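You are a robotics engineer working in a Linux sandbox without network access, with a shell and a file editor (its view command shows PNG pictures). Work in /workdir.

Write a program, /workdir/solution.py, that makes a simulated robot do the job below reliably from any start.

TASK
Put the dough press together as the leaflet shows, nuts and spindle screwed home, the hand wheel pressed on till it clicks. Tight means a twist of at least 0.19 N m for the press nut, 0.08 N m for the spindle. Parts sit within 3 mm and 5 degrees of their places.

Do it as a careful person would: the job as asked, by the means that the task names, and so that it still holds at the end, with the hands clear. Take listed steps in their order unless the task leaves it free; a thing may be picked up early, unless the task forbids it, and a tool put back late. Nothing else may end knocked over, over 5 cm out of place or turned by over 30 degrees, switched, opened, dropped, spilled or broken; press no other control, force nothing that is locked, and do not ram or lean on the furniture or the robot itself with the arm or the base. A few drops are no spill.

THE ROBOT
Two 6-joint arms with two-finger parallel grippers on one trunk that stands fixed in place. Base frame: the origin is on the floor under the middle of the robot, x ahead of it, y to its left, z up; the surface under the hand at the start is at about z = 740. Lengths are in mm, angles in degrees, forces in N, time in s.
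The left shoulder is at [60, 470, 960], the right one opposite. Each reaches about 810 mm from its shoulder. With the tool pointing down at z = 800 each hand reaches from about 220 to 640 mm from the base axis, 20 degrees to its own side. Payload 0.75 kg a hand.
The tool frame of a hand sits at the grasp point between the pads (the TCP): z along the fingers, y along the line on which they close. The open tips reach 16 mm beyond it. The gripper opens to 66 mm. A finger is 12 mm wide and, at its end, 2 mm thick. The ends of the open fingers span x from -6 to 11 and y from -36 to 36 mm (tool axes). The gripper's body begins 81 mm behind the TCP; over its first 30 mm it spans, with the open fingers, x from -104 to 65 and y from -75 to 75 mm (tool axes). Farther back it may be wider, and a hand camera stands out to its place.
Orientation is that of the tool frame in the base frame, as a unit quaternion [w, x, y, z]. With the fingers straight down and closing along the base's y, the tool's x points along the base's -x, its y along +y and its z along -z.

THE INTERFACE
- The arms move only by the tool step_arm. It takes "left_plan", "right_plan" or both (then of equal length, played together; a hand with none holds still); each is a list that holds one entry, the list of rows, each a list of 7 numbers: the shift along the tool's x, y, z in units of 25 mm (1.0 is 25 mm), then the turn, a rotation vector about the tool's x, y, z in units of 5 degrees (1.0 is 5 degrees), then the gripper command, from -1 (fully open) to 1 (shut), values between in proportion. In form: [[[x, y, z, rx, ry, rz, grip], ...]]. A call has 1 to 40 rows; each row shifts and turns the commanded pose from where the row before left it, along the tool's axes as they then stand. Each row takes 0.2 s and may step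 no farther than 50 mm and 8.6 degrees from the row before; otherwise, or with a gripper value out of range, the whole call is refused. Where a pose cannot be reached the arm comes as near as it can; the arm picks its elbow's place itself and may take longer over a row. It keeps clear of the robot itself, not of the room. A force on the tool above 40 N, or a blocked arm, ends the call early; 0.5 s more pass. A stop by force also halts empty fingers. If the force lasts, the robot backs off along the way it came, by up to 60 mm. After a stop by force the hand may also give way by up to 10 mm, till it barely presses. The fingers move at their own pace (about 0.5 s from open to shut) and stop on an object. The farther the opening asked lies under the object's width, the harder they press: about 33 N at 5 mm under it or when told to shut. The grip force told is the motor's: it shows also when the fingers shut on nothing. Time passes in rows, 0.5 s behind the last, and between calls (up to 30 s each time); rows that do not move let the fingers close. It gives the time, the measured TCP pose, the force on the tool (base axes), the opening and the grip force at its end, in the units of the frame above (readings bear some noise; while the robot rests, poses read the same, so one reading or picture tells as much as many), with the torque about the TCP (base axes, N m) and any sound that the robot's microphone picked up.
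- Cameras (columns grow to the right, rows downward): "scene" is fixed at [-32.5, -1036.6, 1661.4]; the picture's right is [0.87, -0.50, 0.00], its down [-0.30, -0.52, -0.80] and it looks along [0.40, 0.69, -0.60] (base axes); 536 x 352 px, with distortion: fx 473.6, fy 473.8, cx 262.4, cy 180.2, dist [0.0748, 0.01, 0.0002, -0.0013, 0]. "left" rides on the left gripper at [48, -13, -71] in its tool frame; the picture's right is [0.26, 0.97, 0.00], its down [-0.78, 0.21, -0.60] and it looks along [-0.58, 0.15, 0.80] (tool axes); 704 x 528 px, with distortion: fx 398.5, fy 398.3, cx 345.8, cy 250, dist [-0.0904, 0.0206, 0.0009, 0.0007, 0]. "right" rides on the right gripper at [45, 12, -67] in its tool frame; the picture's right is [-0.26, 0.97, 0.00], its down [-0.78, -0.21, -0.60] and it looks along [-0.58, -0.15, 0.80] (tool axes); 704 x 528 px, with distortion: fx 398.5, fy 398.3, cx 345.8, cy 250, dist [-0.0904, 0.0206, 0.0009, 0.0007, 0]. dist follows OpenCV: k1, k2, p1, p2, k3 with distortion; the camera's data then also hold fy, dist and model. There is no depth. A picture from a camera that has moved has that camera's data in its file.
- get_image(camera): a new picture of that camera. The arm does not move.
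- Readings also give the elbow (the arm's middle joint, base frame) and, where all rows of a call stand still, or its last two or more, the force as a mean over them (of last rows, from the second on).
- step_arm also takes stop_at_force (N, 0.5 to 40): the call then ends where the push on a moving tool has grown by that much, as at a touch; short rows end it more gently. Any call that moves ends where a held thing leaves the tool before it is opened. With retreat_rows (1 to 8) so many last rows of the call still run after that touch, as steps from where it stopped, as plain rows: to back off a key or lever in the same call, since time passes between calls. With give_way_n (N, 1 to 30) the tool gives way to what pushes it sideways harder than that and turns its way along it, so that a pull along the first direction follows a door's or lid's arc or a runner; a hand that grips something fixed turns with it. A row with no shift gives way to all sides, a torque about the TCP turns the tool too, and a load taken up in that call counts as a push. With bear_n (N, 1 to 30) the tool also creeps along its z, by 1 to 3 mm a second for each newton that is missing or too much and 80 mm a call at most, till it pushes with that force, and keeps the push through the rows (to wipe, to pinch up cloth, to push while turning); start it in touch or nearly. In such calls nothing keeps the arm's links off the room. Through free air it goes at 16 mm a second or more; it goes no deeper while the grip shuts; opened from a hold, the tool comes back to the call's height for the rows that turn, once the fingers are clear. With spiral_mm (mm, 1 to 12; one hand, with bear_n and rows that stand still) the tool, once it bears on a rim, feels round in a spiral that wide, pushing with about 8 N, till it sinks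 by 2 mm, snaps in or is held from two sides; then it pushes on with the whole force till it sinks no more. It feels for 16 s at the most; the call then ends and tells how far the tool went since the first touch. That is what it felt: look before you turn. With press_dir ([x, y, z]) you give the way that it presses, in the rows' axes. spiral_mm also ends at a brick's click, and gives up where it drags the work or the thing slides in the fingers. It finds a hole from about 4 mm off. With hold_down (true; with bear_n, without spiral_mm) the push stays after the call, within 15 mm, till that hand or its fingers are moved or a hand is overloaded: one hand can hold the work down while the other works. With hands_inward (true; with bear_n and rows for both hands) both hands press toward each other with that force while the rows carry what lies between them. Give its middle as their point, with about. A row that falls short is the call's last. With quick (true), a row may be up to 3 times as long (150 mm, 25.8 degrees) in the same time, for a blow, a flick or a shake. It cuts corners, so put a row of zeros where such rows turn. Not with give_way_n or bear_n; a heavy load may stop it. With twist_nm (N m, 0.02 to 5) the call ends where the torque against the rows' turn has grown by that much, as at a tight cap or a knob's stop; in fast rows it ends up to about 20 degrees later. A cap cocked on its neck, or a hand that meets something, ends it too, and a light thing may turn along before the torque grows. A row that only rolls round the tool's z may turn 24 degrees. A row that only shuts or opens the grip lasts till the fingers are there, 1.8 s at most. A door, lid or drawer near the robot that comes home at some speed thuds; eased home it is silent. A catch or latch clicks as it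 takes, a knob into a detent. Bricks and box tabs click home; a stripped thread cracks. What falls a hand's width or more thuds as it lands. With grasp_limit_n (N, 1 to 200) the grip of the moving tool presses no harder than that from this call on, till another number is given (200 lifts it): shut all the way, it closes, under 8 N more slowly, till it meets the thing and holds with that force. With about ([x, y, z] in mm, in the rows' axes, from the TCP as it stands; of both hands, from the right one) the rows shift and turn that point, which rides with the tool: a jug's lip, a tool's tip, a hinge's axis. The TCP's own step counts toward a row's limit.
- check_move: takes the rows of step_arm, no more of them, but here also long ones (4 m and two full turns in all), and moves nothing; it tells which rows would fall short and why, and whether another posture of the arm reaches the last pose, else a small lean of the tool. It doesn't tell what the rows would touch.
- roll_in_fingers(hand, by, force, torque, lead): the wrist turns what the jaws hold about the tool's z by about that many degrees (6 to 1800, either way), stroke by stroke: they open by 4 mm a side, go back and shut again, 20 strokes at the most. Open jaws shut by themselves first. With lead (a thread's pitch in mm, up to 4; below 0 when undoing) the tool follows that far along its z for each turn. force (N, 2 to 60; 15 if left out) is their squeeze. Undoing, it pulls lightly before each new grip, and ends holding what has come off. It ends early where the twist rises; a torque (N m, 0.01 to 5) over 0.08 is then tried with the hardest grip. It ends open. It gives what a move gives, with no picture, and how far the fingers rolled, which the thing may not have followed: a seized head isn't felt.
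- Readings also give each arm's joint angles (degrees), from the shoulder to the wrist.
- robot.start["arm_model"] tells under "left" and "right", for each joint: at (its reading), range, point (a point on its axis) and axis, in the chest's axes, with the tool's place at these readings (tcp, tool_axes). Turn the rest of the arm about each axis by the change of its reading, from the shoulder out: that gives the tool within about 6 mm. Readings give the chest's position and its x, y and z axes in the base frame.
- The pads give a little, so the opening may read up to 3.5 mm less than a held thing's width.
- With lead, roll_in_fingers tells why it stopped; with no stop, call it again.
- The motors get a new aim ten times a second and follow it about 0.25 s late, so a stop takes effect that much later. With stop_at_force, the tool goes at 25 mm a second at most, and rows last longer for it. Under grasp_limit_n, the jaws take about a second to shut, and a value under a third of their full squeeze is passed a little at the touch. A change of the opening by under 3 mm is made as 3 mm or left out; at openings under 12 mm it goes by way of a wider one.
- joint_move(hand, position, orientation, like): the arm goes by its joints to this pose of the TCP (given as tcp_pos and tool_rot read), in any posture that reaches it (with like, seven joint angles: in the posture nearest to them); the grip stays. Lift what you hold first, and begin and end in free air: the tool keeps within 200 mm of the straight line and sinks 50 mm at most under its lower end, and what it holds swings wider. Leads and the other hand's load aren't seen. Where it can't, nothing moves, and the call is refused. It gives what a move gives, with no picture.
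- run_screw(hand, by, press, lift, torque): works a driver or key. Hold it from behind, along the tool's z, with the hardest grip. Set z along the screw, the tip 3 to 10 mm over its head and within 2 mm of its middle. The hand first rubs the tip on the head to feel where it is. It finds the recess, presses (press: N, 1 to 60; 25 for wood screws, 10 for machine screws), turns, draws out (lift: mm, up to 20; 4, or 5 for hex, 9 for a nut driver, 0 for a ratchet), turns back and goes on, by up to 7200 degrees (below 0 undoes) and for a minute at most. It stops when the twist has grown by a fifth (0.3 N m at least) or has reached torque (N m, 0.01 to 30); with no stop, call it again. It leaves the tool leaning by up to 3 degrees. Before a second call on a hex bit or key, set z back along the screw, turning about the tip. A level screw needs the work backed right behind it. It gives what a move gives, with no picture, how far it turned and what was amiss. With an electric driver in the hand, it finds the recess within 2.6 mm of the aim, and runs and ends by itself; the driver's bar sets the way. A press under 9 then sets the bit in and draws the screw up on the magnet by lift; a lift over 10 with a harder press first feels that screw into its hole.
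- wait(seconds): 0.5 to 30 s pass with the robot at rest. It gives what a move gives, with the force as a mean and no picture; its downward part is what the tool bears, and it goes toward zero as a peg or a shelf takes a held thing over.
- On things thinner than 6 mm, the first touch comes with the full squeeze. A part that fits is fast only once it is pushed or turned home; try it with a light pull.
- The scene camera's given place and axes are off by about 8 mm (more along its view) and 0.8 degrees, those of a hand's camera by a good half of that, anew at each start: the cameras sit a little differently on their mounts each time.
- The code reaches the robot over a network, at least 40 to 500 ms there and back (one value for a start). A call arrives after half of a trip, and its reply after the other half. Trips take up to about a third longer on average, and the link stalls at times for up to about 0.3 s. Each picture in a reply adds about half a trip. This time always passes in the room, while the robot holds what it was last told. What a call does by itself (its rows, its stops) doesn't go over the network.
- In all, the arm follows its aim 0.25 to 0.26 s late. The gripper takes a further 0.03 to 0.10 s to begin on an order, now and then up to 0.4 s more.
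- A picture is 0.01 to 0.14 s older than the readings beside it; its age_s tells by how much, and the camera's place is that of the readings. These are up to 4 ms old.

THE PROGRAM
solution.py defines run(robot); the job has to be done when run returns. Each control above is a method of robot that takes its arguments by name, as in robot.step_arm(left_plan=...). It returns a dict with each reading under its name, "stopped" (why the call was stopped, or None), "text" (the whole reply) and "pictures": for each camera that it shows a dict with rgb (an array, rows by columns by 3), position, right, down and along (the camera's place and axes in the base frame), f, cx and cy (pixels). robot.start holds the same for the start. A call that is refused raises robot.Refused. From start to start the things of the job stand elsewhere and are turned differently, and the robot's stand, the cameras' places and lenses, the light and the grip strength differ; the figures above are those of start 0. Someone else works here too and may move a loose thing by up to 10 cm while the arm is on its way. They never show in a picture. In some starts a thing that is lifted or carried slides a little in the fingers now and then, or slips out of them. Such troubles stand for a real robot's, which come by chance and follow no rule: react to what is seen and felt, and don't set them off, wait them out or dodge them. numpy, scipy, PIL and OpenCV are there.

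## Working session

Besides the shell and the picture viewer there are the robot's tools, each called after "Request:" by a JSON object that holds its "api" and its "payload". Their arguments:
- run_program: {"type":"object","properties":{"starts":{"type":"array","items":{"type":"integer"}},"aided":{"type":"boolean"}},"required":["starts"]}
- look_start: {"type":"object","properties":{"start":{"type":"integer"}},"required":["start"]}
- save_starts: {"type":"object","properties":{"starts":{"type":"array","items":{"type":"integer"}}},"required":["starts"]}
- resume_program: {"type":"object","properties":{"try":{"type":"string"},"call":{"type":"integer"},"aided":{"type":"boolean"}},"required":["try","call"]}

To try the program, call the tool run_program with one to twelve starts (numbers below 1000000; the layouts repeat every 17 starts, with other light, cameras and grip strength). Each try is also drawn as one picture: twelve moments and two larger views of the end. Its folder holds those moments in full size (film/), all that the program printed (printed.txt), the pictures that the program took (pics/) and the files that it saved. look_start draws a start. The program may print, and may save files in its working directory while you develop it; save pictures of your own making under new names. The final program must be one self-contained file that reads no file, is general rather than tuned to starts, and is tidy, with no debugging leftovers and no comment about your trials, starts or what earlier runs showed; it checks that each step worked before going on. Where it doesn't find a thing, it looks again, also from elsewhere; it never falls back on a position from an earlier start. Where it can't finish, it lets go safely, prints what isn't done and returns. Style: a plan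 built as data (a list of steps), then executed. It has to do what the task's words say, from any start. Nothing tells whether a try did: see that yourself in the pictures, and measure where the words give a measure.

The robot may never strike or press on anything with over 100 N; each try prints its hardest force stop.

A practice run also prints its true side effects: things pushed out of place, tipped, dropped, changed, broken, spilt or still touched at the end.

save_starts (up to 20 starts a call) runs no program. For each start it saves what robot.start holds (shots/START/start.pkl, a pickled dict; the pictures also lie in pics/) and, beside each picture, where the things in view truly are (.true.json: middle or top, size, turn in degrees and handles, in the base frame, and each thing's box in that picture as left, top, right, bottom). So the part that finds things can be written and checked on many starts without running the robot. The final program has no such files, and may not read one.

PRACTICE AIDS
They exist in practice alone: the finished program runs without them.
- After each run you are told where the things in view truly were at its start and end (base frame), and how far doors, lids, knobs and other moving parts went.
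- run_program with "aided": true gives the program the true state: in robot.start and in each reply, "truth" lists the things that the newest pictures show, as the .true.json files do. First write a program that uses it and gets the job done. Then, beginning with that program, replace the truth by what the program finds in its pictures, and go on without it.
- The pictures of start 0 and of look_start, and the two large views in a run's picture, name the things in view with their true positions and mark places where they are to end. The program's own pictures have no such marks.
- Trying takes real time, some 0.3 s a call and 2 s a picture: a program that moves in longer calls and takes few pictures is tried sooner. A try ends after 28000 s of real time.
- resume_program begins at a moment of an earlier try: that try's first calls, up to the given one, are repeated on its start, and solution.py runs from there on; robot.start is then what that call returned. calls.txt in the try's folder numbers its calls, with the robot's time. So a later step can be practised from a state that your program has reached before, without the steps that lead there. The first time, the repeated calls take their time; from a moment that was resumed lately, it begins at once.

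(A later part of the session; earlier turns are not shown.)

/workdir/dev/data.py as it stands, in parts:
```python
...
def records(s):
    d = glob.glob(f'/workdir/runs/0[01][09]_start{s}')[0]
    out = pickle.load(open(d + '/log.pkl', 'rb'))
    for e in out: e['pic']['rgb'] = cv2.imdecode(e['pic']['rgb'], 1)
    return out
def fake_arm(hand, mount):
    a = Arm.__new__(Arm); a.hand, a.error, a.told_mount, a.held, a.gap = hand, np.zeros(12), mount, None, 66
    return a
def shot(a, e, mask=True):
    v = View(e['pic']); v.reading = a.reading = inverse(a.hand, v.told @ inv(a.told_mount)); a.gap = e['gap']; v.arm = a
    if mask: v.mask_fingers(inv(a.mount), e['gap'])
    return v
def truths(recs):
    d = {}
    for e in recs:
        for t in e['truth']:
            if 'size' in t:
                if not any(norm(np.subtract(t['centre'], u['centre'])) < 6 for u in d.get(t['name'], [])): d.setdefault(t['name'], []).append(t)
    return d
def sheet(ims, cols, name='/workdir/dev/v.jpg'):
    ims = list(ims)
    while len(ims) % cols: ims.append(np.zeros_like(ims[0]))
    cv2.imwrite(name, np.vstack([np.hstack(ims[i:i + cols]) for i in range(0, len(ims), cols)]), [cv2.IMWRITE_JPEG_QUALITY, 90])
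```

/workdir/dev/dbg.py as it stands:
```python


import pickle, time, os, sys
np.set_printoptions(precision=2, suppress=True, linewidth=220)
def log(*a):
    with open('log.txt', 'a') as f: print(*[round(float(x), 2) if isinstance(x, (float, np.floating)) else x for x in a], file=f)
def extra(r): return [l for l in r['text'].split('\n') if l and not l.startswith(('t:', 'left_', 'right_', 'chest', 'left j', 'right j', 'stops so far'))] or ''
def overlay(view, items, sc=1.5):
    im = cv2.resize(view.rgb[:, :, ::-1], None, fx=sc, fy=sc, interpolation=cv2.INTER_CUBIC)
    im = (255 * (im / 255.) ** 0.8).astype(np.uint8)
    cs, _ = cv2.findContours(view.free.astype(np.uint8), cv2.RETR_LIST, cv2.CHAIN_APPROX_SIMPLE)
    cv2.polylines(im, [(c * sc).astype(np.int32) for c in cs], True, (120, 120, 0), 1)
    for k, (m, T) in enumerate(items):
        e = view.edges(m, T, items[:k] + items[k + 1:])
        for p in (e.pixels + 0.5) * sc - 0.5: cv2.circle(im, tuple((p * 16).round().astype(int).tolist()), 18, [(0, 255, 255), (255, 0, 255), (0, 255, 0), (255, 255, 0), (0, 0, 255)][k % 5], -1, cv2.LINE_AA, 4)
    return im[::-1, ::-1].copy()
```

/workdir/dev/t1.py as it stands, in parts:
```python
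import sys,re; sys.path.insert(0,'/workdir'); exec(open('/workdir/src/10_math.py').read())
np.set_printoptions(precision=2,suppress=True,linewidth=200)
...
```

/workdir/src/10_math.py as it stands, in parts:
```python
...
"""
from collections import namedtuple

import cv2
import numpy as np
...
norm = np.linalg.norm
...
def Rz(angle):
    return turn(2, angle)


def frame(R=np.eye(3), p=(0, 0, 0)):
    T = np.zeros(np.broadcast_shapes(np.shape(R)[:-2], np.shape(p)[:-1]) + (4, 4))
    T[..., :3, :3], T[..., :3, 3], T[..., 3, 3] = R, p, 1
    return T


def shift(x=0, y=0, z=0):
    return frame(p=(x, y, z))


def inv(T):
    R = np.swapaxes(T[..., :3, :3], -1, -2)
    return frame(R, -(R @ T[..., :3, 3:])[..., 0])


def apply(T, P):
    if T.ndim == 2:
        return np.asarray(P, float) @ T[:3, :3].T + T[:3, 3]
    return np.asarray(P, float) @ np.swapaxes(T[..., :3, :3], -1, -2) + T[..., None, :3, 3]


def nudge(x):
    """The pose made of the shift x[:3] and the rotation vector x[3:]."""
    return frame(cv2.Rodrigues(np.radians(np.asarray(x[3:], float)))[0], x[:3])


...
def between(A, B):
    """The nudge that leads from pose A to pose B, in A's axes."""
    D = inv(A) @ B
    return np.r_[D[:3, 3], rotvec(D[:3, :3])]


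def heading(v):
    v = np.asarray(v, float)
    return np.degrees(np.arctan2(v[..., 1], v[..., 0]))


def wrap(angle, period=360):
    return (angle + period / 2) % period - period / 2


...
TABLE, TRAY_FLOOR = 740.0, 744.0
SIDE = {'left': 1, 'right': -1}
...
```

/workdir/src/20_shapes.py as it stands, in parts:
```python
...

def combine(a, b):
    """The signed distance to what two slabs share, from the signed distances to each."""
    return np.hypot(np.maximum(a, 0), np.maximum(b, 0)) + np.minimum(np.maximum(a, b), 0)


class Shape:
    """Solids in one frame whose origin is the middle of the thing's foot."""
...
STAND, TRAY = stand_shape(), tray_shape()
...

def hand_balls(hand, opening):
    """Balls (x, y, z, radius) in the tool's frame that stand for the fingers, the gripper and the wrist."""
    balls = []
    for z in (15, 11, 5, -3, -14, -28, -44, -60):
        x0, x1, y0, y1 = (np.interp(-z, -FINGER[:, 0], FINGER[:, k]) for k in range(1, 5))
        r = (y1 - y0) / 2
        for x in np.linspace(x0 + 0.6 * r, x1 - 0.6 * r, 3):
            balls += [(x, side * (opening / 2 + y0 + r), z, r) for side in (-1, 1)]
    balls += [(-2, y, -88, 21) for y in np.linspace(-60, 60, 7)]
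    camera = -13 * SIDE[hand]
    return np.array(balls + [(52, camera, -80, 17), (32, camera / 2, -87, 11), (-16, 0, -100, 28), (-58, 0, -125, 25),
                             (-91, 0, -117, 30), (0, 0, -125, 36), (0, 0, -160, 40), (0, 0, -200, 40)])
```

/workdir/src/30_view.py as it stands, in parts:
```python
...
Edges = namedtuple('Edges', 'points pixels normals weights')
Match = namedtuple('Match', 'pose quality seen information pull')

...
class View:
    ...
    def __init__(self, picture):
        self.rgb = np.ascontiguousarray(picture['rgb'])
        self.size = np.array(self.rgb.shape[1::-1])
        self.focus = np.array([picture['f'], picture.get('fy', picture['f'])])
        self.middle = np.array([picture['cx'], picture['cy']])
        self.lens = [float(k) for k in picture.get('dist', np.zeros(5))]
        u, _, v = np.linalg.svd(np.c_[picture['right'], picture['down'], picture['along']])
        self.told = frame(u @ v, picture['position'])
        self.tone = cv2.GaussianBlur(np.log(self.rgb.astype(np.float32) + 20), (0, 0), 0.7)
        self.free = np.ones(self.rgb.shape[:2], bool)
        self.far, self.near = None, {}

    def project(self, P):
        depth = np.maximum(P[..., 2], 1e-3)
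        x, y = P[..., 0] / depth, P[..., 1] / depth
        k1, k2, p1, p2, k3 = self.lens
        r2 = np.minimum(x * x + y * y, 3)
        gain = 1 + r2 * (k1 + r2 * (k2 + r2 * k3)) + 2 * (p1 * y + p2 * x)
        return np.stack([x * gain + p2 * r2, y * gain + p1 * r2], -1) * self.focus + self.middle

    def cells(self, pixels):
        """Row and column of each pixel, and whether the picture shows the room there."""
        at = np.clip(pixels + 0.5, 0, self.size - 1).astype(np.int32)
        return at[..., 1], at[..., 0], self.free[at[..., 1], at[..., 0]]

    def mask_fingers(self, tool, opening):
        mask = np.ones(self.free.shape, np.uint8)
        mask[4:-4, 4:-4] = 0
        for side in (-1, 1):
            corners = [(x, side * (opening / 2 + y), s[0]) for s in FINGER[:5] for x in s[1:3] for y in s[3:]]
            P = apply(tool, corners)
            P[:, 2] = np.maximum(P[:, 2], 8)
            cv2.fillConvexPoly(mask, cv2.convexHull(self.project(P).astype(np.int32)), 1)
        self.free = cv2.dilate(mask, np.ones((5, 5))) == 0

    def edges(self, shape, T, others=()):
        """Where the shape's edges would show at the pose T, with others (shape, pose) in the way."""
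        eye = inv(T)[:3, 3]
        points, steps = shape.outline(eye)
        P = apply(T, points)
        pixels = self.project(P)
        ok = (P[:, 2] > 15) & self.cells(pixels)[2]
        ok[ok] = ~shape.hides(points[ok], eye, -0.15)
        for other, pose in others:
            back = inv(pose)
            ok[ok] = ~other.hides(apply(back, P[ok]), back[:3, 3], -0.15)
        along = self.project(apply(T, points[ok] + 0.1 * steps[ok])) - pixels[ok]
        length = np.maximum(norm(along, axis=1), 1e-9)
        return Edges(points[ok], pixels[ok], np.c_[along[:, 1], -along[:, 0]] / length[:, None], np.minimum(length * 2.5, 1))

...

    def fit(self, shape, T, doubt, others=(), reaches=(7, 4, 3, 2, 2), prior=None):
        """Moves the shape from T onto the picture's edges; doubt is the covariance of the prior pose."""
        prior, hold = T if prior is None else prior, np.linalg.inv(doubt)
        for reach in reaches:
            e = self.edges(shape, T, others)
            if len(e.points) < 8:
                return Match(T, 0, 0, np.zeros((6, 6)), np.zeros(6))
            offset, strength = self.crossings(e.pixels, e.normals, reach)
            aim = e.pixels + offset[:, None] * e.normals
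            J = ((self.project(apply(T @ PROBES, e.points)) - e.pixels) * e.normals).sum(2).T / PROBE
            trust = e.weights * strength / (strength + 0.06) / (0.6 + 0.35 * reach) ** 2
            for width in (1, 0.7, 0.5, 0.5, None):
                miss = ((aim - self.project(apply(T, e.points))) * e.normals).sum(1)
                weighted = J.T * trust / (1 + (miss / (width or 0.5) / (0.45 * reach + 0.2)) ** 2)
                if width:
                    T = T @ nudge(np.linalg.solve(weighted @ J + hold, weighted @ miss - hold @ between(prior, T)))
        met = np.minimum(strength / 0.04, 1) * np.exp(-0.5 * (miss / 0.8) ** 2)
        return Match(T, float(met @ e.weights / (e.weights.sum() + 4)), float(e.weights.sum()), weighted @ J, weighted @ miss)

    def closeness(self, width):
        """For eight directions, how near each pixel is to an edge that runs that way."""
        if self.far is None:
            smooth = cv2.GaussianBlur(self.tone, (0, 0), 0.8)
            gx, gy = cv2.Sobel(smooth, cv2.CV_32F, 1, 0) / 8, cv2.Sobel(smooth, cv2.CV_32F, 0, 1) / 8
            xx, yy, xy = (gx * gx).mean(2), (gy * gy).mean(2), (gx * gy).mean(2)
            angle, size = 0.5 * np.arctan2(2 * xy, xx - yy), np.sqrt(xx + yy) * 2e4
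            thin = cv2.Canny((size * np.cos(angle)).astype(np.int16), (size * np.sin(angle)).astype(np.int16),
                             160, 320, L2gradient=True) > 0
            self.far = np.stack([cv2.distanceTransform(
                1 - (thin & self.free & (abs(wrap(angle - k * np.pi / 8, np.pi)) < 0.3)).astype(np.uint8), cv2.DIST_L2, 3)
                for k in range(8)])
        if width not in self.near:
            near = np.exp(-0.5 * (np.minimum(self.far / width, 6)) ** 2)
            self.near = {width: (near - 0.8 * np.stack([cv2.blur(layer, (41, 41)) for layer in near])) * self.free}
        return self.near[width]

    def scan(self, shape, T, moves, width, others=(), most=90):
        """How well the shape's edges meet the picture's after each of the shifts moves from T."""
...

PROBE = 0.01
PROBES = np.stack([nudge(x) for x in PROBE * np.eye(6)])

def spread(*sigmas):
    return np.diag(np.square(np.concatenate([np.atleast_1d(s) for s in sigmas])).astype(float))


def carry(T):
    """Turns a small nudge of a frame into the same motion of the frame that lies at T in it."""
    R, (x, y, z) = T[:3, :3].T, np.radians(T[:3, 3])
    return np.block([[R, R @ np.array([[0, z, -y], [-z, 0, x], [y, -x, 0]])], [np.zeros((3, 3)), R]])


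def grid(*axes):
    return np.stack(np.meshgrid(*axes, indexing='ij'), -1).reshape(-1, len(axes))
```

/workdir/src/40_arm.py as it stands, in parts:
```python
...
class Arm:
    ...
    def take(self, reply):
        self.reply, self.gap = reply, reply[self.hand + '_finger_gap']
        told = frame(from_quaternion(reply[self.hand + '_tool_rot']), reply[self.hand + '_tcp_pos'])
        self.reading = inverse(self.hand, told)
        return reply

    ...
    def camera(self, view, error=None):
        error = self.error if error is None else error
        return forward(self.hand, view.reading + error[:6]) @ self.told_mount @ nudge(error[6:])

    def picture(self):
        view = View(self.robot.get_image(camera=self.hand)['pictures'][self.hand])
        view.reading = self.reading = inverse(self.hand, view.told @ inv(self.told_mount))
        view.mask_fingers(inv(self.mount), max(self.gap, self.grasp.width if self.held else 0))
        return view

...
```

View /workdir/dev/v.jpg

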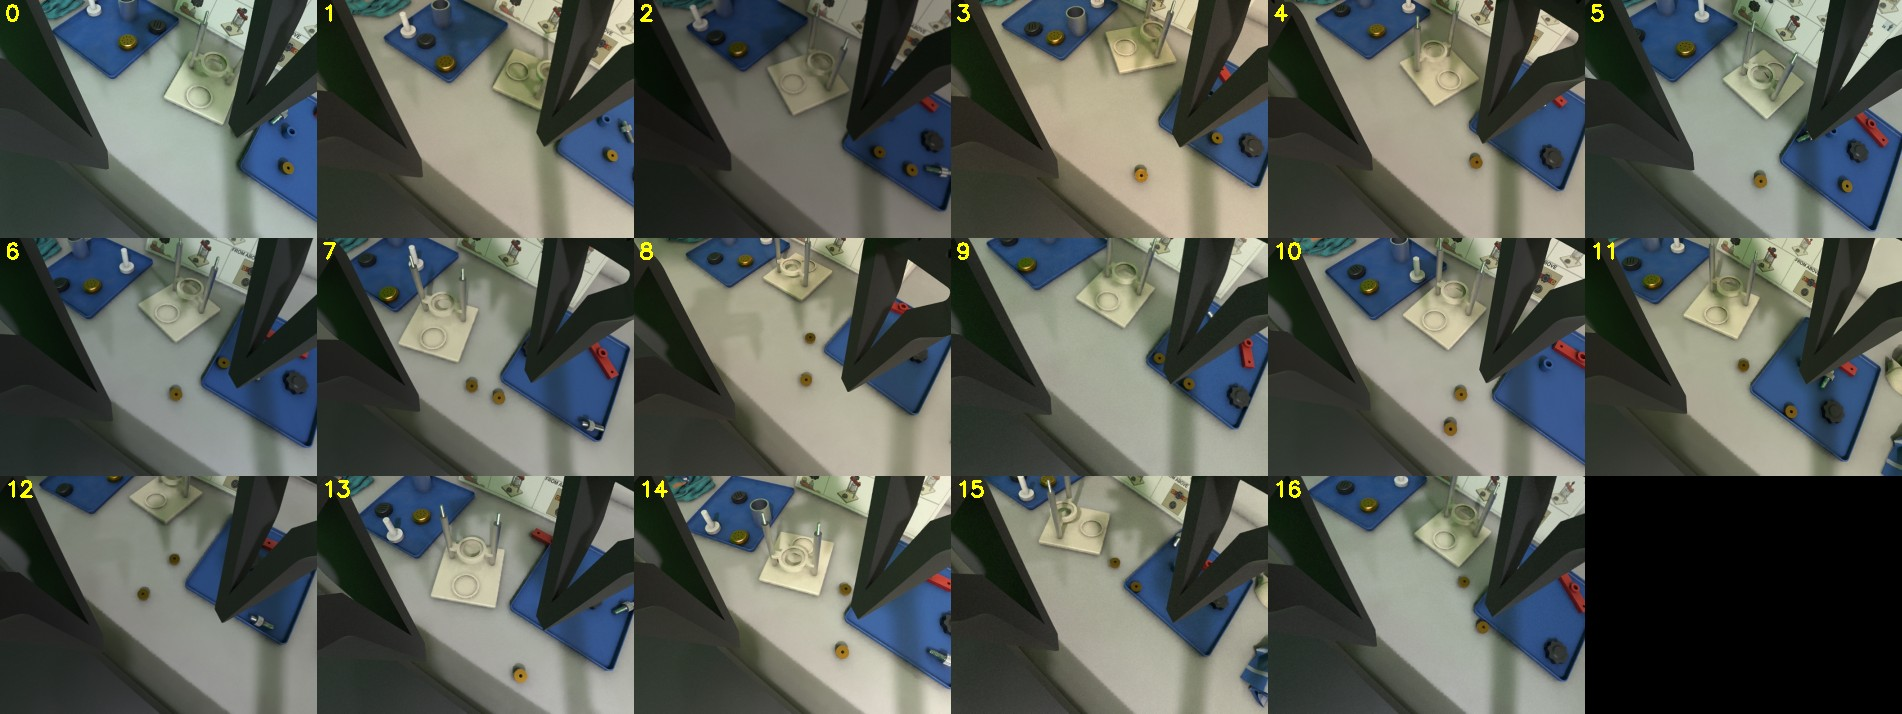

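```bash
cd /workdir; python - <<'EOF'
import re
s=open('src/30_view.py').read()
s=s.replace('''    def edges(self, shape, T, others=()):
''','''    def edges(self, shape, T, others=(), masked=True):
''').replace('''        ok = (P[:, 2] > 15) & self.cells(pixels)[2]
''','''        ok = (P[:, 2] > 15) & (self.cells(pixels)[2] | (not masked))
''').replace('''        e = self.edges(shape, T, others)
        if len(e.points) < 12:''','''        e = self.edges(shape, T, others, masked=False)
        if len(e.points) < 12:''')
s=s.replace("Match = namedtuple('Match', 'pose quality seen information pull')","Match = namedtuple('Match', 'pose quality seen information')")
s=s.replace("return Match(T, 0, 0, np.zeros((6, 6)), np.zeros(6))","return Match(T, 0, 0, np.zeros((6, 6)))").replace("weighted @ J, weighted @ miss)\n\n    def closeness","weighted @ J)\n\n    def closeness")
open('src/30_view.py','w').write(s)
s=open('src/20_shapes.py').read()
s=s.replace('''def combine(a, b):''','''class Wire:
    """Straight lines that hide nothing."""

    def __init__(self, ends, count=14):
        self.ends, self.count = np.array(ends, float), count

    def lines(self):
        for a, b in self.ends:
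            yield a + np.linspace(0.08, 0.92, self.count)[:, None] * (b - a), np.tile((b - a) / self.count, (self.count, 1))

    def sides(self, eye):
        return ()

    def crossed(self, P, D, grow):
        return np.zeros(len(P))


def combine(a, b):''')
s=s.replace('''def hand_balls(''','''def finger_outline(opening):
    """The fingers' edges that the hand's camera sees against the room."""
    edges = [((8.61, 0, 14.4), (-1.11, 0, 14.4)), ((8.61, 1.92, 14.4), (14.57, 14.7, -15)), ((-1.11, 0, 14.4), (-16.68, 4.27, -30))]
    return Shape(50, 15, Wire([[(x, side * (opening / 2 + y), z) for x, y, z in edge] for edge in edges for side in (-1, 1)]))


def hand_balls(''')
open('src/20_shapes.py','w').write(s)
EOF
cat > src/50_gauge.py <<'EOF'


# ---------------------------------------------------------------- what the readings are off by

JOINT_DOUBT, MOUNT_DOUBT = (1, 1, 1, 3, 3, 3), (4, 4, 8, 0.5, 0.5, 0.5)
CAMERA_NOISE = spread([0.7] * 3, [0.2] * 3)


def on_table(x, y, yaw):
    return frame(Rz(yaw), (x, y, TABLE))


class Gauge:
    """A Kalman filter over both arms' errors and the stand's place (x, y, yaw)."""

    def __init__(self, arms):
        self.state = np.zeros(27)
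        self.doubt = spread(JOINT_DOUBT, MOUNT_DOUBT, JOINT_DOUBT, MOUNT_DOUBT, [30] * 3)
        self.share = {arm: slice(12 * k, 12 * k + 12) for k, arm in enumerate(arms)}
        for arm in arms:
            arm.error = self.state[self.share[arm]]

    @property
    def stand(self):
        return on_table(*self.state[24:])

    def move_stand(self, place, sigma):
        self.state[24:] = place
        self.doubt[24:], self.doubt[:, 24:] = 0, 0
        self.doubt[24:, 24:] = spread(sigma, sigma, sigma / 2)

    def slope(self, predict, state):
        T = predict(state)
        return T, np.stack([between(T, predict(state + step)) for step in 0.01 * np.eye(len(state))], 1) / 0.01

    def expect(self, predict, noise):
        T, H = self.slope(predict, self.state)
        return T, H @ self.doubt @ H.T + noise

    def learn(self, predict, noise, match):
        noise, state = noise + 4 * np.linalg.inv(match.information + 1e-4 * np.eye(6)), self.state
        for _ in range(3):
            T, H = self.slope(predict, state)
            gain = self.doubt @ H.T @ np.linalg.inv(H @ self.doubt @ H.T + noise)
            state = self.state + gain @ (between(T, match.pose) + H @ (state - self.state))
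        self.state[:] = state
        self.doubt -= gain @ H @ self.doubt

    def see_fingers(self, arm, views):
        """Learns how the camera sits from pictures of the empty fingers, given with their openings."""
        def predict(state):
            return inv(arm.told_mount @ nudge(state[self.share[arm]][6:]))

        moves = grid(np.arange(-13, 13.1), np.arange(-13, 13.1), np.arange(-24, 25, 2.0))
        T, noise = predict(self.state), spread([0.08] * 3, [0.03] * 3)
        T = shift(*moves[np.argmax(sum(view.scan(finger_outline(gap), T, moves, 3.5) for view, gap in views))]) @ T
        quality = []
        for view, gap in views:
            prior, doubt = self.expect(predict, noise)
            match = view.fit(finger_outline(gap), T, doubt, prior=prior)
            quality.append(match.quality)
            if match.quality > 0.4:
                self.learn(predict, noise, match)
                T = match.pose
        log('fingers', arm.hand, np.array(quality), arm.error[6:])  #dbg
        return np.median(quality) > 0.5

    def stand_model(self, view):
        def predict(state):
            return inv(view.arm.camera(view, state[self.share[view.arm]])) @ on_table(*state[24:])

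        into = carry(predict(self.state))
        return predict, into @ CAMERA_NOISE @ into.T
EOF
cat > dev/t2.py <<'EOF'
from data import *
import time,sys
def find_stand(g, v, middle, reach):
    cam = v.arm.camera(v); back = inv(cam); P = grid(np.arange(-reach, reach + 1, 6.), np.arange(-reach, reach + 1, 6.), [0.])
    yaws = np.arange(0, 360, 7.5)
    sc = np.array([v.scan(STAND, back @ on_table(*middle, y), P @ cam[:3, :3], 4) for y in yaws])
    res = []
    for k in range(4):
        i, j = np.unravel_index(sc.argmax(), sc.shape); s0 = sc[i, j]
        place = np.r_[middle + P[j, :2], yaws[i]]
        sc[np.ix_(abs(wrap(yaws - yaws[i])) < 20, norm(P - P[j], axis=1) < 25)] = -1
        g.move_stand(place, 40); pr, noise = g.stand_model(v); T, D = g.expect(pr, noise)
        m = v.fit(STAND, T, D, reaches=(12, 10, 8, 6, 4, 3, 2, 2)); res.append((m.quality, s0, place, m))
    return res
out={}
for s in range(17, 34):
    r = records(s); arms = {h: fake_arm(h, [e for e in r if e['hand'] == h][0]['mount']) for h in SIDE}; g = Gauge(list(arms.values()))
    tr = truths(r); st = tr['press stand'][0]; 
    for h, a in arms.items():
        t0 = time.time()
        import data; data.Gauge.see_fingers.__globals__['log'] = lambda *a: print(s, *a[1:], end=' | ')
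        g.see_fingers(a, [(shot(a, e, False), e['gap']) for e in r if e['hand'] == h and e['tag'] == 'finger'])
        e = [e for e in r if e['hand'] == h and e['tag'] == 'survey'][3]; v = shot(a, e); t1 = time.time()
        keep = g.state[24:].copy()
        res = find_stand(g, v, np.array([500., 0]), 210)
        print(' '.join('%.2f/%.2f' % x[:2] for x in res), max(res, key=lambda x: x[0])[2] - [*st['centre'][:2], st['yaw'] % 360], round(t1 - t0, 1), round(time.time() - t1, 1))
EOF
cd dev; python t2.py
```

```text
17 left [0.93 0.93 0.91] [ 0.88 -2.25  0.25  0.3  -0.11 -0.31] | 0.72/0.37 0.39/0.30 0.51/0.30 0.37/0.27 [  0.  -19.   -2.5] 2.6 9.0
17 right [0.89 0.92 0.89] [ 4.96 -3.81  6.24 -0.11  0.35 -0.08] | 0.81/0.39 0.61/0.26 0.39/0.25 0.27/0.25 [ 6.   5.  -2.5] 2.5 7.1
18 left [0.91 0.93 0.91] [-2.14  0.83  1.13  0.01  0.12 -0.  ] | 0.62/0.43 0.61/0.27 0.41/0.27 0.27/0.25 [-15.    9.   -2.5] 2.5 7.4
18 right [0.93 0.94 0.91] [ 2.37  1.77  0.96 -0.12 -0.09  0.1 ] | 0.73/0.35 0.33/0.29 0.44/0.27 0.28/0.26 [3. 3. 5.] 2.6 7.0
19 left [0.9  0.92 0.93] [-5.16  3.4   4.11 -0.06 -0.34  0.02] | 0.82/0.42 0.61/0.26 0.33/0.24 0.29/0.24 [-8. -6. -5.] 2.6 7.9
19 right [0.92 0.9  0.89] [-2.69 -1.81  1.32  0.08  0.01 -0.02] | 0.61/0.44 0.49/0.26 0.30/0.25 0.26/0.23 [ -8.  -12.    2.5] 2.2 6.2
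20 left [0.9  0.93 0.9 ] [ 5.01  1.24 -7.94 -0.17  0.33 -0.05] | 0.84/0.44 0.55/0.31 0.46/0.27 0.44/0.27 [ 5.  -5.   1.5] 2.8 7.6
20 right [0.92 0.93 0.91] [3.55 1.98 0.76 0.03 0.18 0.29] | 0.75/0.38 0.62/0.26 0.32/0.26 0.33/0.25 [11.  -5.   1.5] 2.6 6.6
21 left [0.91 0.93 0.92] [ 4.28 -2.89  3.37 -0.13  0.25 -0.15] | 0.73/0.43 0.35/0.25 0.26/0.24 0.29/0.23 [1. 8. 0.] 2.5 7.8
21 right [0.93 0.92 0.92] [ -1.33   1.09 -10.31  -0.04   0.15   0.15] | 0.68/0.42 0.53/0.29 0.25/0.26 0.37/0.24 [ -5. -16.   0.] 2.8 6.7
22 left [0.92 0.94 0.86] [ 0.71 -0.09  4.35 -0.04  0.11 -0.29] | 0.71/0.34 0.26/0.24 0.30/0.23 0.29/0.23 [ 9.   1.  -1.5] 2.0 6.4
22 right [0.92 0.93 0.91] [ 2.94 -1.85 -1.84  0.01  0.15  0.18] | 0.74/0.34 0.41/0.24 0.38/0.23 0.34/0.23 [-21.    7.   -1.5] 2.2 6.0
23 left [0.9  0.94 0.91] [-1.47  0.43 -6.1  -0.17  0.05 -0.34] | 0.79/0.42 0.60/0.34 0.31/0.23 0.29/0.22 [-16.  -15.   -5.5] 2.4 7.2
23 right [0.93 0.94 0.93] [ 6.92  2.3   3.56 -0.2   0.2   0.25] | 0.68/0.36 0.44/0.24 0.25/0.22 0.25/0.22 [ -4.  -15.    9.5] 3.2 7.0
24 left [0.93 0.94 0.92] [-4.97 -2.76 -1.11  0.08 -0.22 -0.24] | 0.79/0.37 0.57/0.24 0.43/0.23 0.35/0.22 [-8.  3. -2.] 2.4 7.7
24 right [0.92 0.94 0.92] [-1.72  0.87 -9.04 -0.01  0.01  0.47] | 0.67/0.39 0.54/0.28 0.27/0.24 0.42/0.23 [-8.  -3.   5.5] 2.5 7.9
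25 left [0.91 0.92 0.89] [-2.53  0.62  2.56 -0.02  0.08  0.09] | 0.37/0.30 0.75/0.28 0.34/0.27 0.29/0.24 [18. -6. -3.] 2.4 7.0
25 right [0.92 0.94 0.88] [-2.16  6.74 -7.97 -0.17  0.09  0.08] | 0.72/0.31 0.35/0.26 0.32/0.24 0.37/0.22 [-12. -60.  -3.] 2.5 8.5
26 left [0.93 0.93 0.91] [ 1.36 -0.22  1.72 -0.05 -0.06 -0.2 ] | 0.75/0.41 0.62/0.26 0.38/0.24 0.26/0.23 [-3.   8.   2.5] 2.5 7.7
26 right [0.92 0.94 0.92] [-1.08  0.89 -2.36 -0.06 -0.05  0.4 ] | 0.68/0.37 0.21/0.27 0.53/0.25 0.30/0.24 [ 9.  8. -5.] 2.7 7.7
27 left [0.93 0.93 0.91] [-0.76 -3.97  1.11  0.02  0.05  0.06] | 0.72/0.41 0.57/0.28 0.30/0.28 0.24/0.27 [-11.   2.   2.] 2.9 7.6
27 right [0.91 0.94 0.93] [-1.5   0.98 -4.85 -0.11  0.13 -0.32] | 0.73/0.41 0.61/0.28 0.38/0.25 0.37/0.24 [ 13. -16.   2.] 2.4 8.3
28 left [0.91 0.92 0.91] [ 4.57 -2.79  5.46 -0.18  0.32  0.18] | 0.71/0.43 0.60/0.26 0.29/0.25 0.31/0.23 [ 6. 10.  0.] 2.8 6.7
28 right [0.92 0.93 0.93] [ 0.37  1.38 -1.4   0.03  0.05 -0.24] | 0.74/0.39 0.58/0.27 0.31/0.23 0.28/0.23 [-30.  -14.   -7.5] 2.4 6.9
29 left [0.92 0.93 0.87] [ 0.82  2.52 -2.67 -0.11 -0.06 -0.4 ] | 0.81/0.39 0.33/0.31 0.43/0.27 0.22/0.25 [-13.   2.   6.] 3.1 7.0
29 right [0.91 0.93 0.9 ] [ 0.45  0.88 -3.07 -0.17 -0.2   0.05] | 0.72/0.38 0.60/0.28 0.33/0.27 0.37/0.24 [29. -4.  6.] 2.3 7.8
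30 left [0.92 0.93 0.91] [-2.34  3.54  2.38 -0.04  0.15 -0.07] | 0.73/0.33 0.50/0.26 0.32/0.23 0.24/0.23 [-19.  -14.    0.5] 2.4 7.5
30 right [0.91 0.93 0.93] [ 2.37  6.06 -1.71 -0.06  0.12  0.27] | 0.76/0.37 0.32/0.25 0.35/0.24 0.25/0.24 [11. -8.  8.] 3.0 8.1
31 left [0.9  0.93 0.85] [ 0.9   3.71 -4.49 -0.34 -0.04  0.24] | 0.74/0.40 0.27/0.23 0.30/0.22 0.54/0.22 [  2.  -10.    3.5] 2.4 7.5
31 right [0.93 0.94 0.88] [ 1.28 -1.15 -2.46  0.02  0.02 -0.05] | 0.71/0.28 0.25/0.24 0.29/0.24 0.33/0.24 [  8. -40.  -4.] 2.5 6.9
32 left [0.94 0.94 0.93] [-2.12  0.27 -5.61 -0.02  0.01  0.21] | 0.74/0.34 0.31/0.20 0.21/0.20 0.23/0.19 [-8. -8. -2.] 2.2 8.8
32 right [0.93 0.94 0.93] [ 1.46  1.94 -4.98 -0.07  0.01 -0.27] | 0.73/0.40 0.66/0.28 0.39/0.27 0.27/0.24 [10.  -2.  -9.5] 2.8 8.0
33 left [0.93 0.94 0.92] [-0.47  1.53 -4.65 -0.17  0.04  0.09] | 0.65/0.37 0.25/0.24 0.48/0.22 0.32/0.22 [-30.   18.    8.5] 2.5 7.8
33 right [0.91 0.93 0.9 ] [ 1.69 -1.35 -4.57  0.21  0.12  0.48] | 0.70/0.39 0.55/0.26 0.36/0.25 0.20/0.24 [-6.  -6.  -6.5] 2.5 7.4
```

```bash
cd /workdir; python - <<'EOF'
s=open('src/30_view.py').read()
a=s.index('    def closeness(self'); b=s.index('PROBE = 0.01')
s=s[:a]+'''    @cached_property
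    def edge_map(self):
        """For eight directions, how far each pixel is from an edge that runs that way, and how dense such edges lie."""
        smooth = cv2.GaussianBlur(self.tone, (0, 0), 0.8)
        gx, gy = cv2.Sobel(smooth, cv2.CV_32F, 1, 0) / 8, cv2.Sobel(smooth, cv2.CV_32F, 0, 1) / 8
        xx, yy, xy = (cv2.transform(g, np.full((1, 3), 1 / 3)) for g in (gx * gx, gy * gy, gx * gy))
        angle, size = 0.5 * np.arctan2(2 * xy, xx - yy), np.sqrt(xx + yy) * 2e4
        thin = cv2.Canny((size * np.cos(angle)).astype(np.int16), (size * np.sin(angle)).astype(np.int16), 160, 320, L2gradient=True)
        where, layers = np.nonzero((thin > 0) & self.free), np.zeros((8, *thin.shape), np.uint8)
        for k in range(8):
            layers[k][where] = abs(wrap(angle[where] - k * np.pi / 8, np.pi)) < 0.3
        return (np.stack([cv2.distanceTransform(1 - layer, cv2.DIST_L2, 3) for layer in layers]),
                np.stack([cv2.boxFilter(layer, cv2.CV_32F, (41, 41)) for layer in layers]))

    def lookup(self, points, poses):
        """The cells of the points at each of the poses."""
        P = poses[:, :3].astype(np.float32) @ np.c_[points, np.ones(len(points))].T.astype(np.float32)
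        return self.cells(self.project(np.moveaxis(P, 1, 2)))

    def scan(self, shape, T, poses, width, others=(), most=70):
        """How well the shape's edges meet the picture's at each of the poses, which all look much like T."""
        e = self.edges(shape, T, others, masked=False)
        if len(e.points) < 12:
            return np.zeros(len(poses))
        sums = np.cumsum(e.weights)
        some = np.searchsorted(sums, np.linspace(0, sums[-1], most, endpoint=False))
        rows, columns, free = self.lookup(e.points[some], poses)
        cell = np.round(heading(e.normals[some]) / 22.5).astype(int) % 8 * self.free.size + rows * self.size[0] + columns
        far, dense = (layers.take(cell) for layers in self.edge_map)
        near = np.exp(-0.5 * np.minimum(far / width, 6) ** 2) - 0.8 * (1 - np.exp(-2.5 * width * dense))
        return (near * free).sum(1) / (free.sum(1) + 0.15 * most)

    def locate(self, shape, T, doubt, others=(), start=None):
        """Like fit, but first feels its way through all that the doubt leaves open."""
        dice, middle, cloud = np.random.default_rng(0), np.zeros(6) if start is None else between(T, start), doubt * 2
        points, hold = shape.lines[0][0][::4], np.linalg.inv(doubt)
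        for _ in range(4 * (start is None)):
            draws = dice.multivariate_normal(middle, cloud, 900)
            poses = T @ nudge(draws)
            blur = np.sqrt(self.project(apply(poses[:60], points)).var(0).sum(1).mean())
            if blur < 3:
                break
            score = self.scan(shape, T @ nudge(middle), poses, float(np.clip(blur / 5, 1.5, 6)), others)
            best = draws[np.argsort(score - 0.004 * (draws @ hold * draws).sum(1))[-20:]]
            middle, cloud = best[-6:].mean(0), 1.5 * np.cov(best.T) + 0.1 * cloud
        return self.fit(shape, T @ nudge(middle), doubt, others, prior=T)


'''+s[b:]
s=s.replace("PROBES = np.stack([nudge(x) for x in PROBE * np.eye(6)])","PROBES = nudge(PROBE * np.eye(6))")
s=s.replace("        self.far, self.near = None, {}\n","")
a=s.index('    def project(self'); b=s.index('    def mask_fingers')
s=s[:a]+'''    def project(self, P):
        depth = np.maximum(P[..., 2], 1e-3)
        x, y = P[..., 0] / depth, P[..., 1] / depth
        fx, fy, cx, cy, k1, k2, p1, p2, k3 = self.lens
        r2 = np.minimum(x * x + y * y, 3)
        gain = 1 + r2 * (k1 + r2 * (k2 + r2 * k3)) + 2 * (p1 * y + p2 * x)
        return np.stack([(x * gain + p2 * r2) * fx + cx, (y * gain + p1 * r2) * fy + cy], -1)

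    def cells(self, pixels):
        """Row and column of each pixel, and whether the picture shows the room there."""
        rows, columns = (np.clip(pixels[..., 1 - k] + 0.5, 0, self.free.shape[k] - 1).astype(np.int32) for k in (0, 1))
        return rows, columns, self.free[rows, columns]

'''+s[b:]
s=s.replace('''        self.size = np.array(self.rgb.shape[1::-1])
        self.focus = np.array([picture['f'], picture.get('fy', picture['f'])])
        self.middle = np.array([picture['cx'], picture['cy']])
        self.lens = [float(k) for k in picture.get('dist', np.zeros(5))]
''','''        self.lens = [float(k) for k in (picture['f'], picture.get('fy', picture['f']), picture['cx'], picture['cy'],
                                        *picture.get('dist', np.zeros(5)))]
''').replace("self.size[0]","self.free.shape[1]")
s=s.replace('''        self.free = np.ones(self.rgb.shape[:2], bool)
''','''        self.free = np.zeros(self.rgb.shape[:2], bool)
        self.free[5:-5, 5:-5] = True
''').replace('''        mask = np.ones(self.free.shape, np.uint8)
        mask[4:-4, 4:-4] = 0
''','''        mask = np.zeros(self.free.shape, np.uint8)
''').replace("self.free = cv2.dilate(mask, np.ones((5, 5))) == 0","self.free &= cv2.dilate(mask, np.ones((5, 5))) == 0")
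s=s.replace("reaches=(7, 4, 3, 2, 2)","reaches=(8, 6, 4, 3, 2, 2)")
open('src/30_view.py','w').write(s)
s=open('src/10_math.py').read()
s=s.replace("from collections import namedtuple\n","from collections import namedtuple\nfrom functools import cached_property\n")
s=s.replace('''    """The pose made of the shift x[:3] and the rotation vector x[3:]."""
    return frame(cv2.Rodrigues(np.radians(np.asarray(x[3:], float)))[0], x[:3])
''','''    """The pose made of the shift x[:3] and the rotation vector x[3:], for one x or many."""
    x = np.asarray(x, float)
    if x.ndim == 1:
        return frame(cv2.Rodrigues(np.radians(x[3:]))[0], x[:3])
    K, half = np.cross(np.eye(3), np.radians(x[:, None, 3:])), norm(x[:, 3:], axis=1)[:, None, None] / 360
    return frame(np.eye(3) + np.sinc(2 * half) * K + np.sinc(half) ** 2 / 2 * K @ K, x[:, :3])
''')
s=s.replace('''    T = np.zeros(np.broadcast_shapes(np.shape(R)[:-2], np.shape(p)[:-1]) + (4, 4))
''','''    T = np.zeros(max(np.shape(R)[:-2], np.shape(p)[:-1], key=len) + (4, 4))
''')
open('src/10_math.py','w').write(s)
s=open('src/50_gauge.py').read()
s=s.replace('''        moves = grid(np.arange(-13, 13.1), np.arange(-13, 13.1), np.arange(-24, 25, 2.0))
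        T, noise = predict(self.state), spread([0.08] * 3, [0.03] * 3)
        T = shift(*moves[np.argmax(sum(view.scan(finger_outline(gap), T, moves, 3.5) for view, gap in views))]) @ T
''','''        T, noise = predict(self.state), spread([0.08] * 3, [0.03] * 3)
        poses = frame(p=grid(np.arange(-15, 16, 1.5), np.arange(-15, 16, 1.5), np.arange(-27, 28, 3))) @ T
        T = poses[np.argmax(sum(view.scan(finger_outline(gap), T, poses, 5) for view, gap in views))]
''')
s=s.replace("return frame(Rz(yaw), (x, y, TABLE))","return frame(Rz(yaw), np.stack([x, y, 0 * x + TABLE], -1))")
s+='''
    def see_stand(self, view, others=()):
        """The stand's pose in the view, if it shows about where it is thought to be."""
        predict, noise = self.stand_model(view)
        T, doubt = self.expect(predict, noise)
        match = view.locate(STAND, T, doubt, [(shape, T @ pose) for shape, pose in others])
        off = between(T, match.pose)
        log('  stand', view.arm.hand, match.quality, match.seen, off, off @ np.linalg.solve(doubt, off))  #dbg
        if match.quality < 0.55 or match.seen < 60:
            return None
        self.learn(predict, noise, match)
        return match

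    def find_stand(self, view, middle, reach):
        """Searches the view for the stand within reach of middle."""
        back, kept = inv(view.arm.camera(view)), (self.state.copy(), self.doubt.copy())
        spots = middle + grid(*[np.arange(-reach, reach + 1, 11.0)] * 2)
        places = np.vstack([np.c_[spots, np.full(len(spots), yaw)] for yaw in range(0, 360, 12)])
        score = np.concatenate([view.scan(STAND, back @ on_table(*middle, some[0, 2]), back @ on_table(*some.T), 5, most=60)
                                for some in np.split(places, 30)])
        found = []
        for _ in range(5):
            place = places[score.argmax()]
            score[(norm(places[:, :2] - place[:2], axis=1) < 25) & (abs(wrap(places[:, 2] - place[2])) < 25)] = -1
            self.move_stand(place, 30)
            T, doubt = self.expect(*self.stand_model(view))
            start = view.locate(STAND, T, spread([6] * 3, [3] * 3)).pose
            found.append((view.locate(STAND, T, doubt, start=start), place))
        log('  search', [(round(m.quality, 2), round(m.seen), p.round().tolist()) for m, p in found])  #dbg
        match, place = max(found, key=lambda one: one[0].quality)
        if match.quality < 0.6 or match.seen < 120:
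            self.state[:], self.doubt = kept
            return False
        self.move_stand(place, 100)
        self.learn(*self.stand_model(view), match)
        return True
'''
open('src/50_gauge.py','w').write(s)
EOF
cat > dev/t2.py <<'EOF'
from data import *
import time,sys
Gauge.see_fingers.__globals__['log'] = lambda *a: LOG.append(a)
out={}
for s in range(17, 34):
    r = records(s); arms = {h: fake_arm(h, [e for e in r if e['hand'] == h][0]['mount']) for h in SIDE}; g = Gauge(list(arms.values()))
    tr = truths(r); st = tr['press stand'][0]; t0=time.time(); LOG=[]
    for h, a in arms.items(): g.see_fingers(a, [(shot(a, e, False), e['gap']) for e in r if e['hand'] == h and e['tag'] == 'finger'])
    t1=time.time(); print(s,'fing',min(min(l[2]) for l in LOG).round(2),end=' '); LOG=[]
    for h, a in arms.items():
        E=[e for e in r if e['hand'] == h and e['tag'] == 'survey'][3:]+[e for e in r if e['hand'] == h and e['tag'] == 'stand']
        if h=='left': ok=g.find_stand(shot(a,E.pop(0)),np.array([500.,0]),210); print(ok,[x[0] for x in LOG[0][1]],end=' '); LOG=[]; t2=time.time()
        for e in E: g.see_stand(shot(a,e))
    print(' '.join('%.2f/%.0f'%(l[2],l[5]) for l in LOG), 'err', wrap(g.state[24:]-[*st['centre'][:2],st['yaw']]), np.array([t1-t0,t2-t1,time.time()-t2]).round(1))
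    out[s]=(g.state,g.doubt)
pickle.dump(out,open('cal.pkl','wb'))
print(np.std([v[0][:24].reshape(2,12) for v in out.values()],axis=(0,1))); print(np.sqrt(np.diag(g.doubt)))
EOF
cd dev; python t2.py
```

```text
17 fing 0.89 True [0.21, 0.23, 0.71, 0.17, 0.19] 0.71/2 0.72/2 0.66/0 0.74/3 0.81/3 0.74/2 0.78/1 0.73/2 0.77/3 err [-2.52 -1.51  0.19] [1.3 1.9 2.7]
18 fing 0.91 True [0.76, 0.6, 0.39, 0.29, 0.3] 0.73/1 0.77/4 0.73/1 0.79/2 0.73/1 0.70/1 0.78/3 0.67/1 0.68/2 err [ 2.9  -0.59 -0.11] [1.6 2.2 1.9]
19 fing 0.89 True [0.82, 0.6, 0.33, 0.37, 0.27] 0.81/1 0.81/1 0.74/1 0.78/0 0.61/1 0.69/2 0.73/2 0.64/2 0.64/1 err [3.13 4.24 0.61] [1.4 1.8 2.4]
20 fing 0.9 True [0.84, 0.65, 0.45, 0.35, 0.43] 0.79/0 0.79/0 0.73/0 0.78/0 0.75/2 0.78/2 0.76/1 0.74/1 0.75/2 err [0.45 0.3  0.37] [1.7 1.6 2.4]
21 fing 0.91 True [0.73, 0.19, 0.34, 0.29, 0.26] 0.73/1 0.74/1 0.72/0 0.71/3 0.68/1 0.74/0 0.77/1 0.75/1 0.77/1 err [ 2.33  0.22 -0.24] [1.5 1.5 2.4]
22 fing 0.86 False [0.24, 0.2, 0.2, 0.2, 0.18] 0.00/0 0.00/0 0.00/0 0.00/0 0.00/0 0.00/0 0.00/0 0.00/0 0.00/0 err [-161.   73.  -84.] [1.6 2.  1.7]
23 fing 0.9 True [0.79, 0.6, 0.33, 0.28, 0.32] 0.78/4 0.78/1 0.72/0 0.77/1 0.68/3 0.73/1 0.74/1 0.75/0 0.76/0 err [5.65 6.62 0.57] [2.1 1.6 2.1]
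24 fing 0.92 True [0.79, 0.27, 0.34, 0.28, 0.32] 0.77/0 0.75/0 0.67/2 0.73/1 0.67/1 0.75/1 0.74/1 0.70/1 0.75/1 err [ 0.99  0.67 -0.17] [1.4 1.6 2.2]
25 fing 0.88 False [0.26, 0.27, 0.25, 0.23, 0.24] 0.00/0 0.00/0 0.00/0 0.00/0 0.05/24 0.00/0 0.00/0 0.00/0 0.00/0 err [ 124. -138.  -93.] [2.  1.6 1. ]
26 fing 0.91 True [0.75, 0.32, 0.29, 0.62, 0.28] 0.74/2 0.74/1 0.71/0 0.72/1 0.68/1 0.72/1 0.75/1 0.69/1 0.73/2 err [-2.28 -3.2  -0.7 ] [1.7 1.7 2.5]
27 fing 0.91 True [0.72, 0.24, 0.26, 0.28, 0.28] 0.70/3 0.73/1 0.68/1 0.69/2 0.73/3 0.74/3 0.75/2 0.76/1 0.78/1 err [ 3.97 -1.14  0.16] [1.6 2.  2.7]
28 fing 0.91 True [0.71, 0.28, 0.31, 0.3, 0.28] 0.73/1 0.72/1 0.65/0 0.68/2 0.72/7 0.78/4 0.79/3 0.69/3 0.76/2 err [2.48 1.25 0.19] [1.9 1.7 2.7]
29 fing 0.87 True [0.8, 0.28, 0.3, 0.29, 0.4] 0.79/0 0.80/1 0.74/0 0.74/1 0.71/4 0.68/4 0.76/3 0.74/1 0.75/1 err [-1.92  3.27 -0.07] [1.7 1.4 1.6]
30 fing 0.91 False [0.2, 0.19, 0.22, 0.19, 0.19] 0.00/0 0.12/12 0.17/27 0.00/0 0.00/0 0.00/0 0.00/0 0.00/10 0.15/16 err [-51.  28.  68.] [1.7 2.  2.1]
31 fing 0.85 True [0.74, 0.29, 0.31, 0.25, 0.39] 0.74/0 0.79/2 0.70/0 0.76/1 0.71/5 0.70/0 0.76/2 0.68/1 0.74/3 err [ 6.5  11.34  1.81] [1.8 1.6 2. ]
32 fing 0.92 True [0.74, 0.3, 0.26, 0.25, 0.3] 0.76/1 0.75/1 0.66/1 0.72/2 0.73/5 0.73/1 0.72/3 0.75/1 0.75/0 err [-2.28  0.3   0.35] [2.  2.  2.6]
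33 fing 0.91 True [0.74, 0.29, 0.26, 0.3, 0.29] 0.72/2 0.73/1 0.70/0 0.79/1 0.70/6 0.73/3 0.76/2 0.70/2 0.73/2 err [-0.21 -0.47 -0.15] [1.6 1.4 2.2]
[0.87 0.18 0.22 2.29 1.07 1.93 2.86 2.49 4.24 0.24 0.22 0.24]
[0.17 0.26 0.45 0.21 0.32 0.41 0.35 0.28 0.3  0.16 0.19 0.12 0.18 0.25 0.42 0.2  0.3  0.42 0.36 0.27 0.3  0.16 0.19 0.12 1.32 1.53 0.28]
```

```bash
cd /workdir/dev; cat > t3.py <<'EOF'
from data import *
ims=[]
for s in (22,25,30):
    r = records(s); e=[e for e in r if e['hand'] == 'left' and e['tag'] == 'survey'][3]; a=fake_arm('left',e['mount']); v=shot(a,e)
    st=truths(r)['press stand'][0]; T=inv(a.camera(v))@on_table(*st['centre'][:2],st['yaw'])
    ims.append(overlay(v,[(STAND,T)],0.9)); far=v.edge_map[0].min(0)
    ims.append(cv2.resize(np.repeat((255*(far>0.5)).astype(np.uint8)[::-1,::-1,None],3,2),None,fx=.9,fy=.9,interpolation=cv2.INTER_AREA))
sheet(ims[::2]+ims[1::2],3)
EOF
python t3.py
```

```text
(no output)
```

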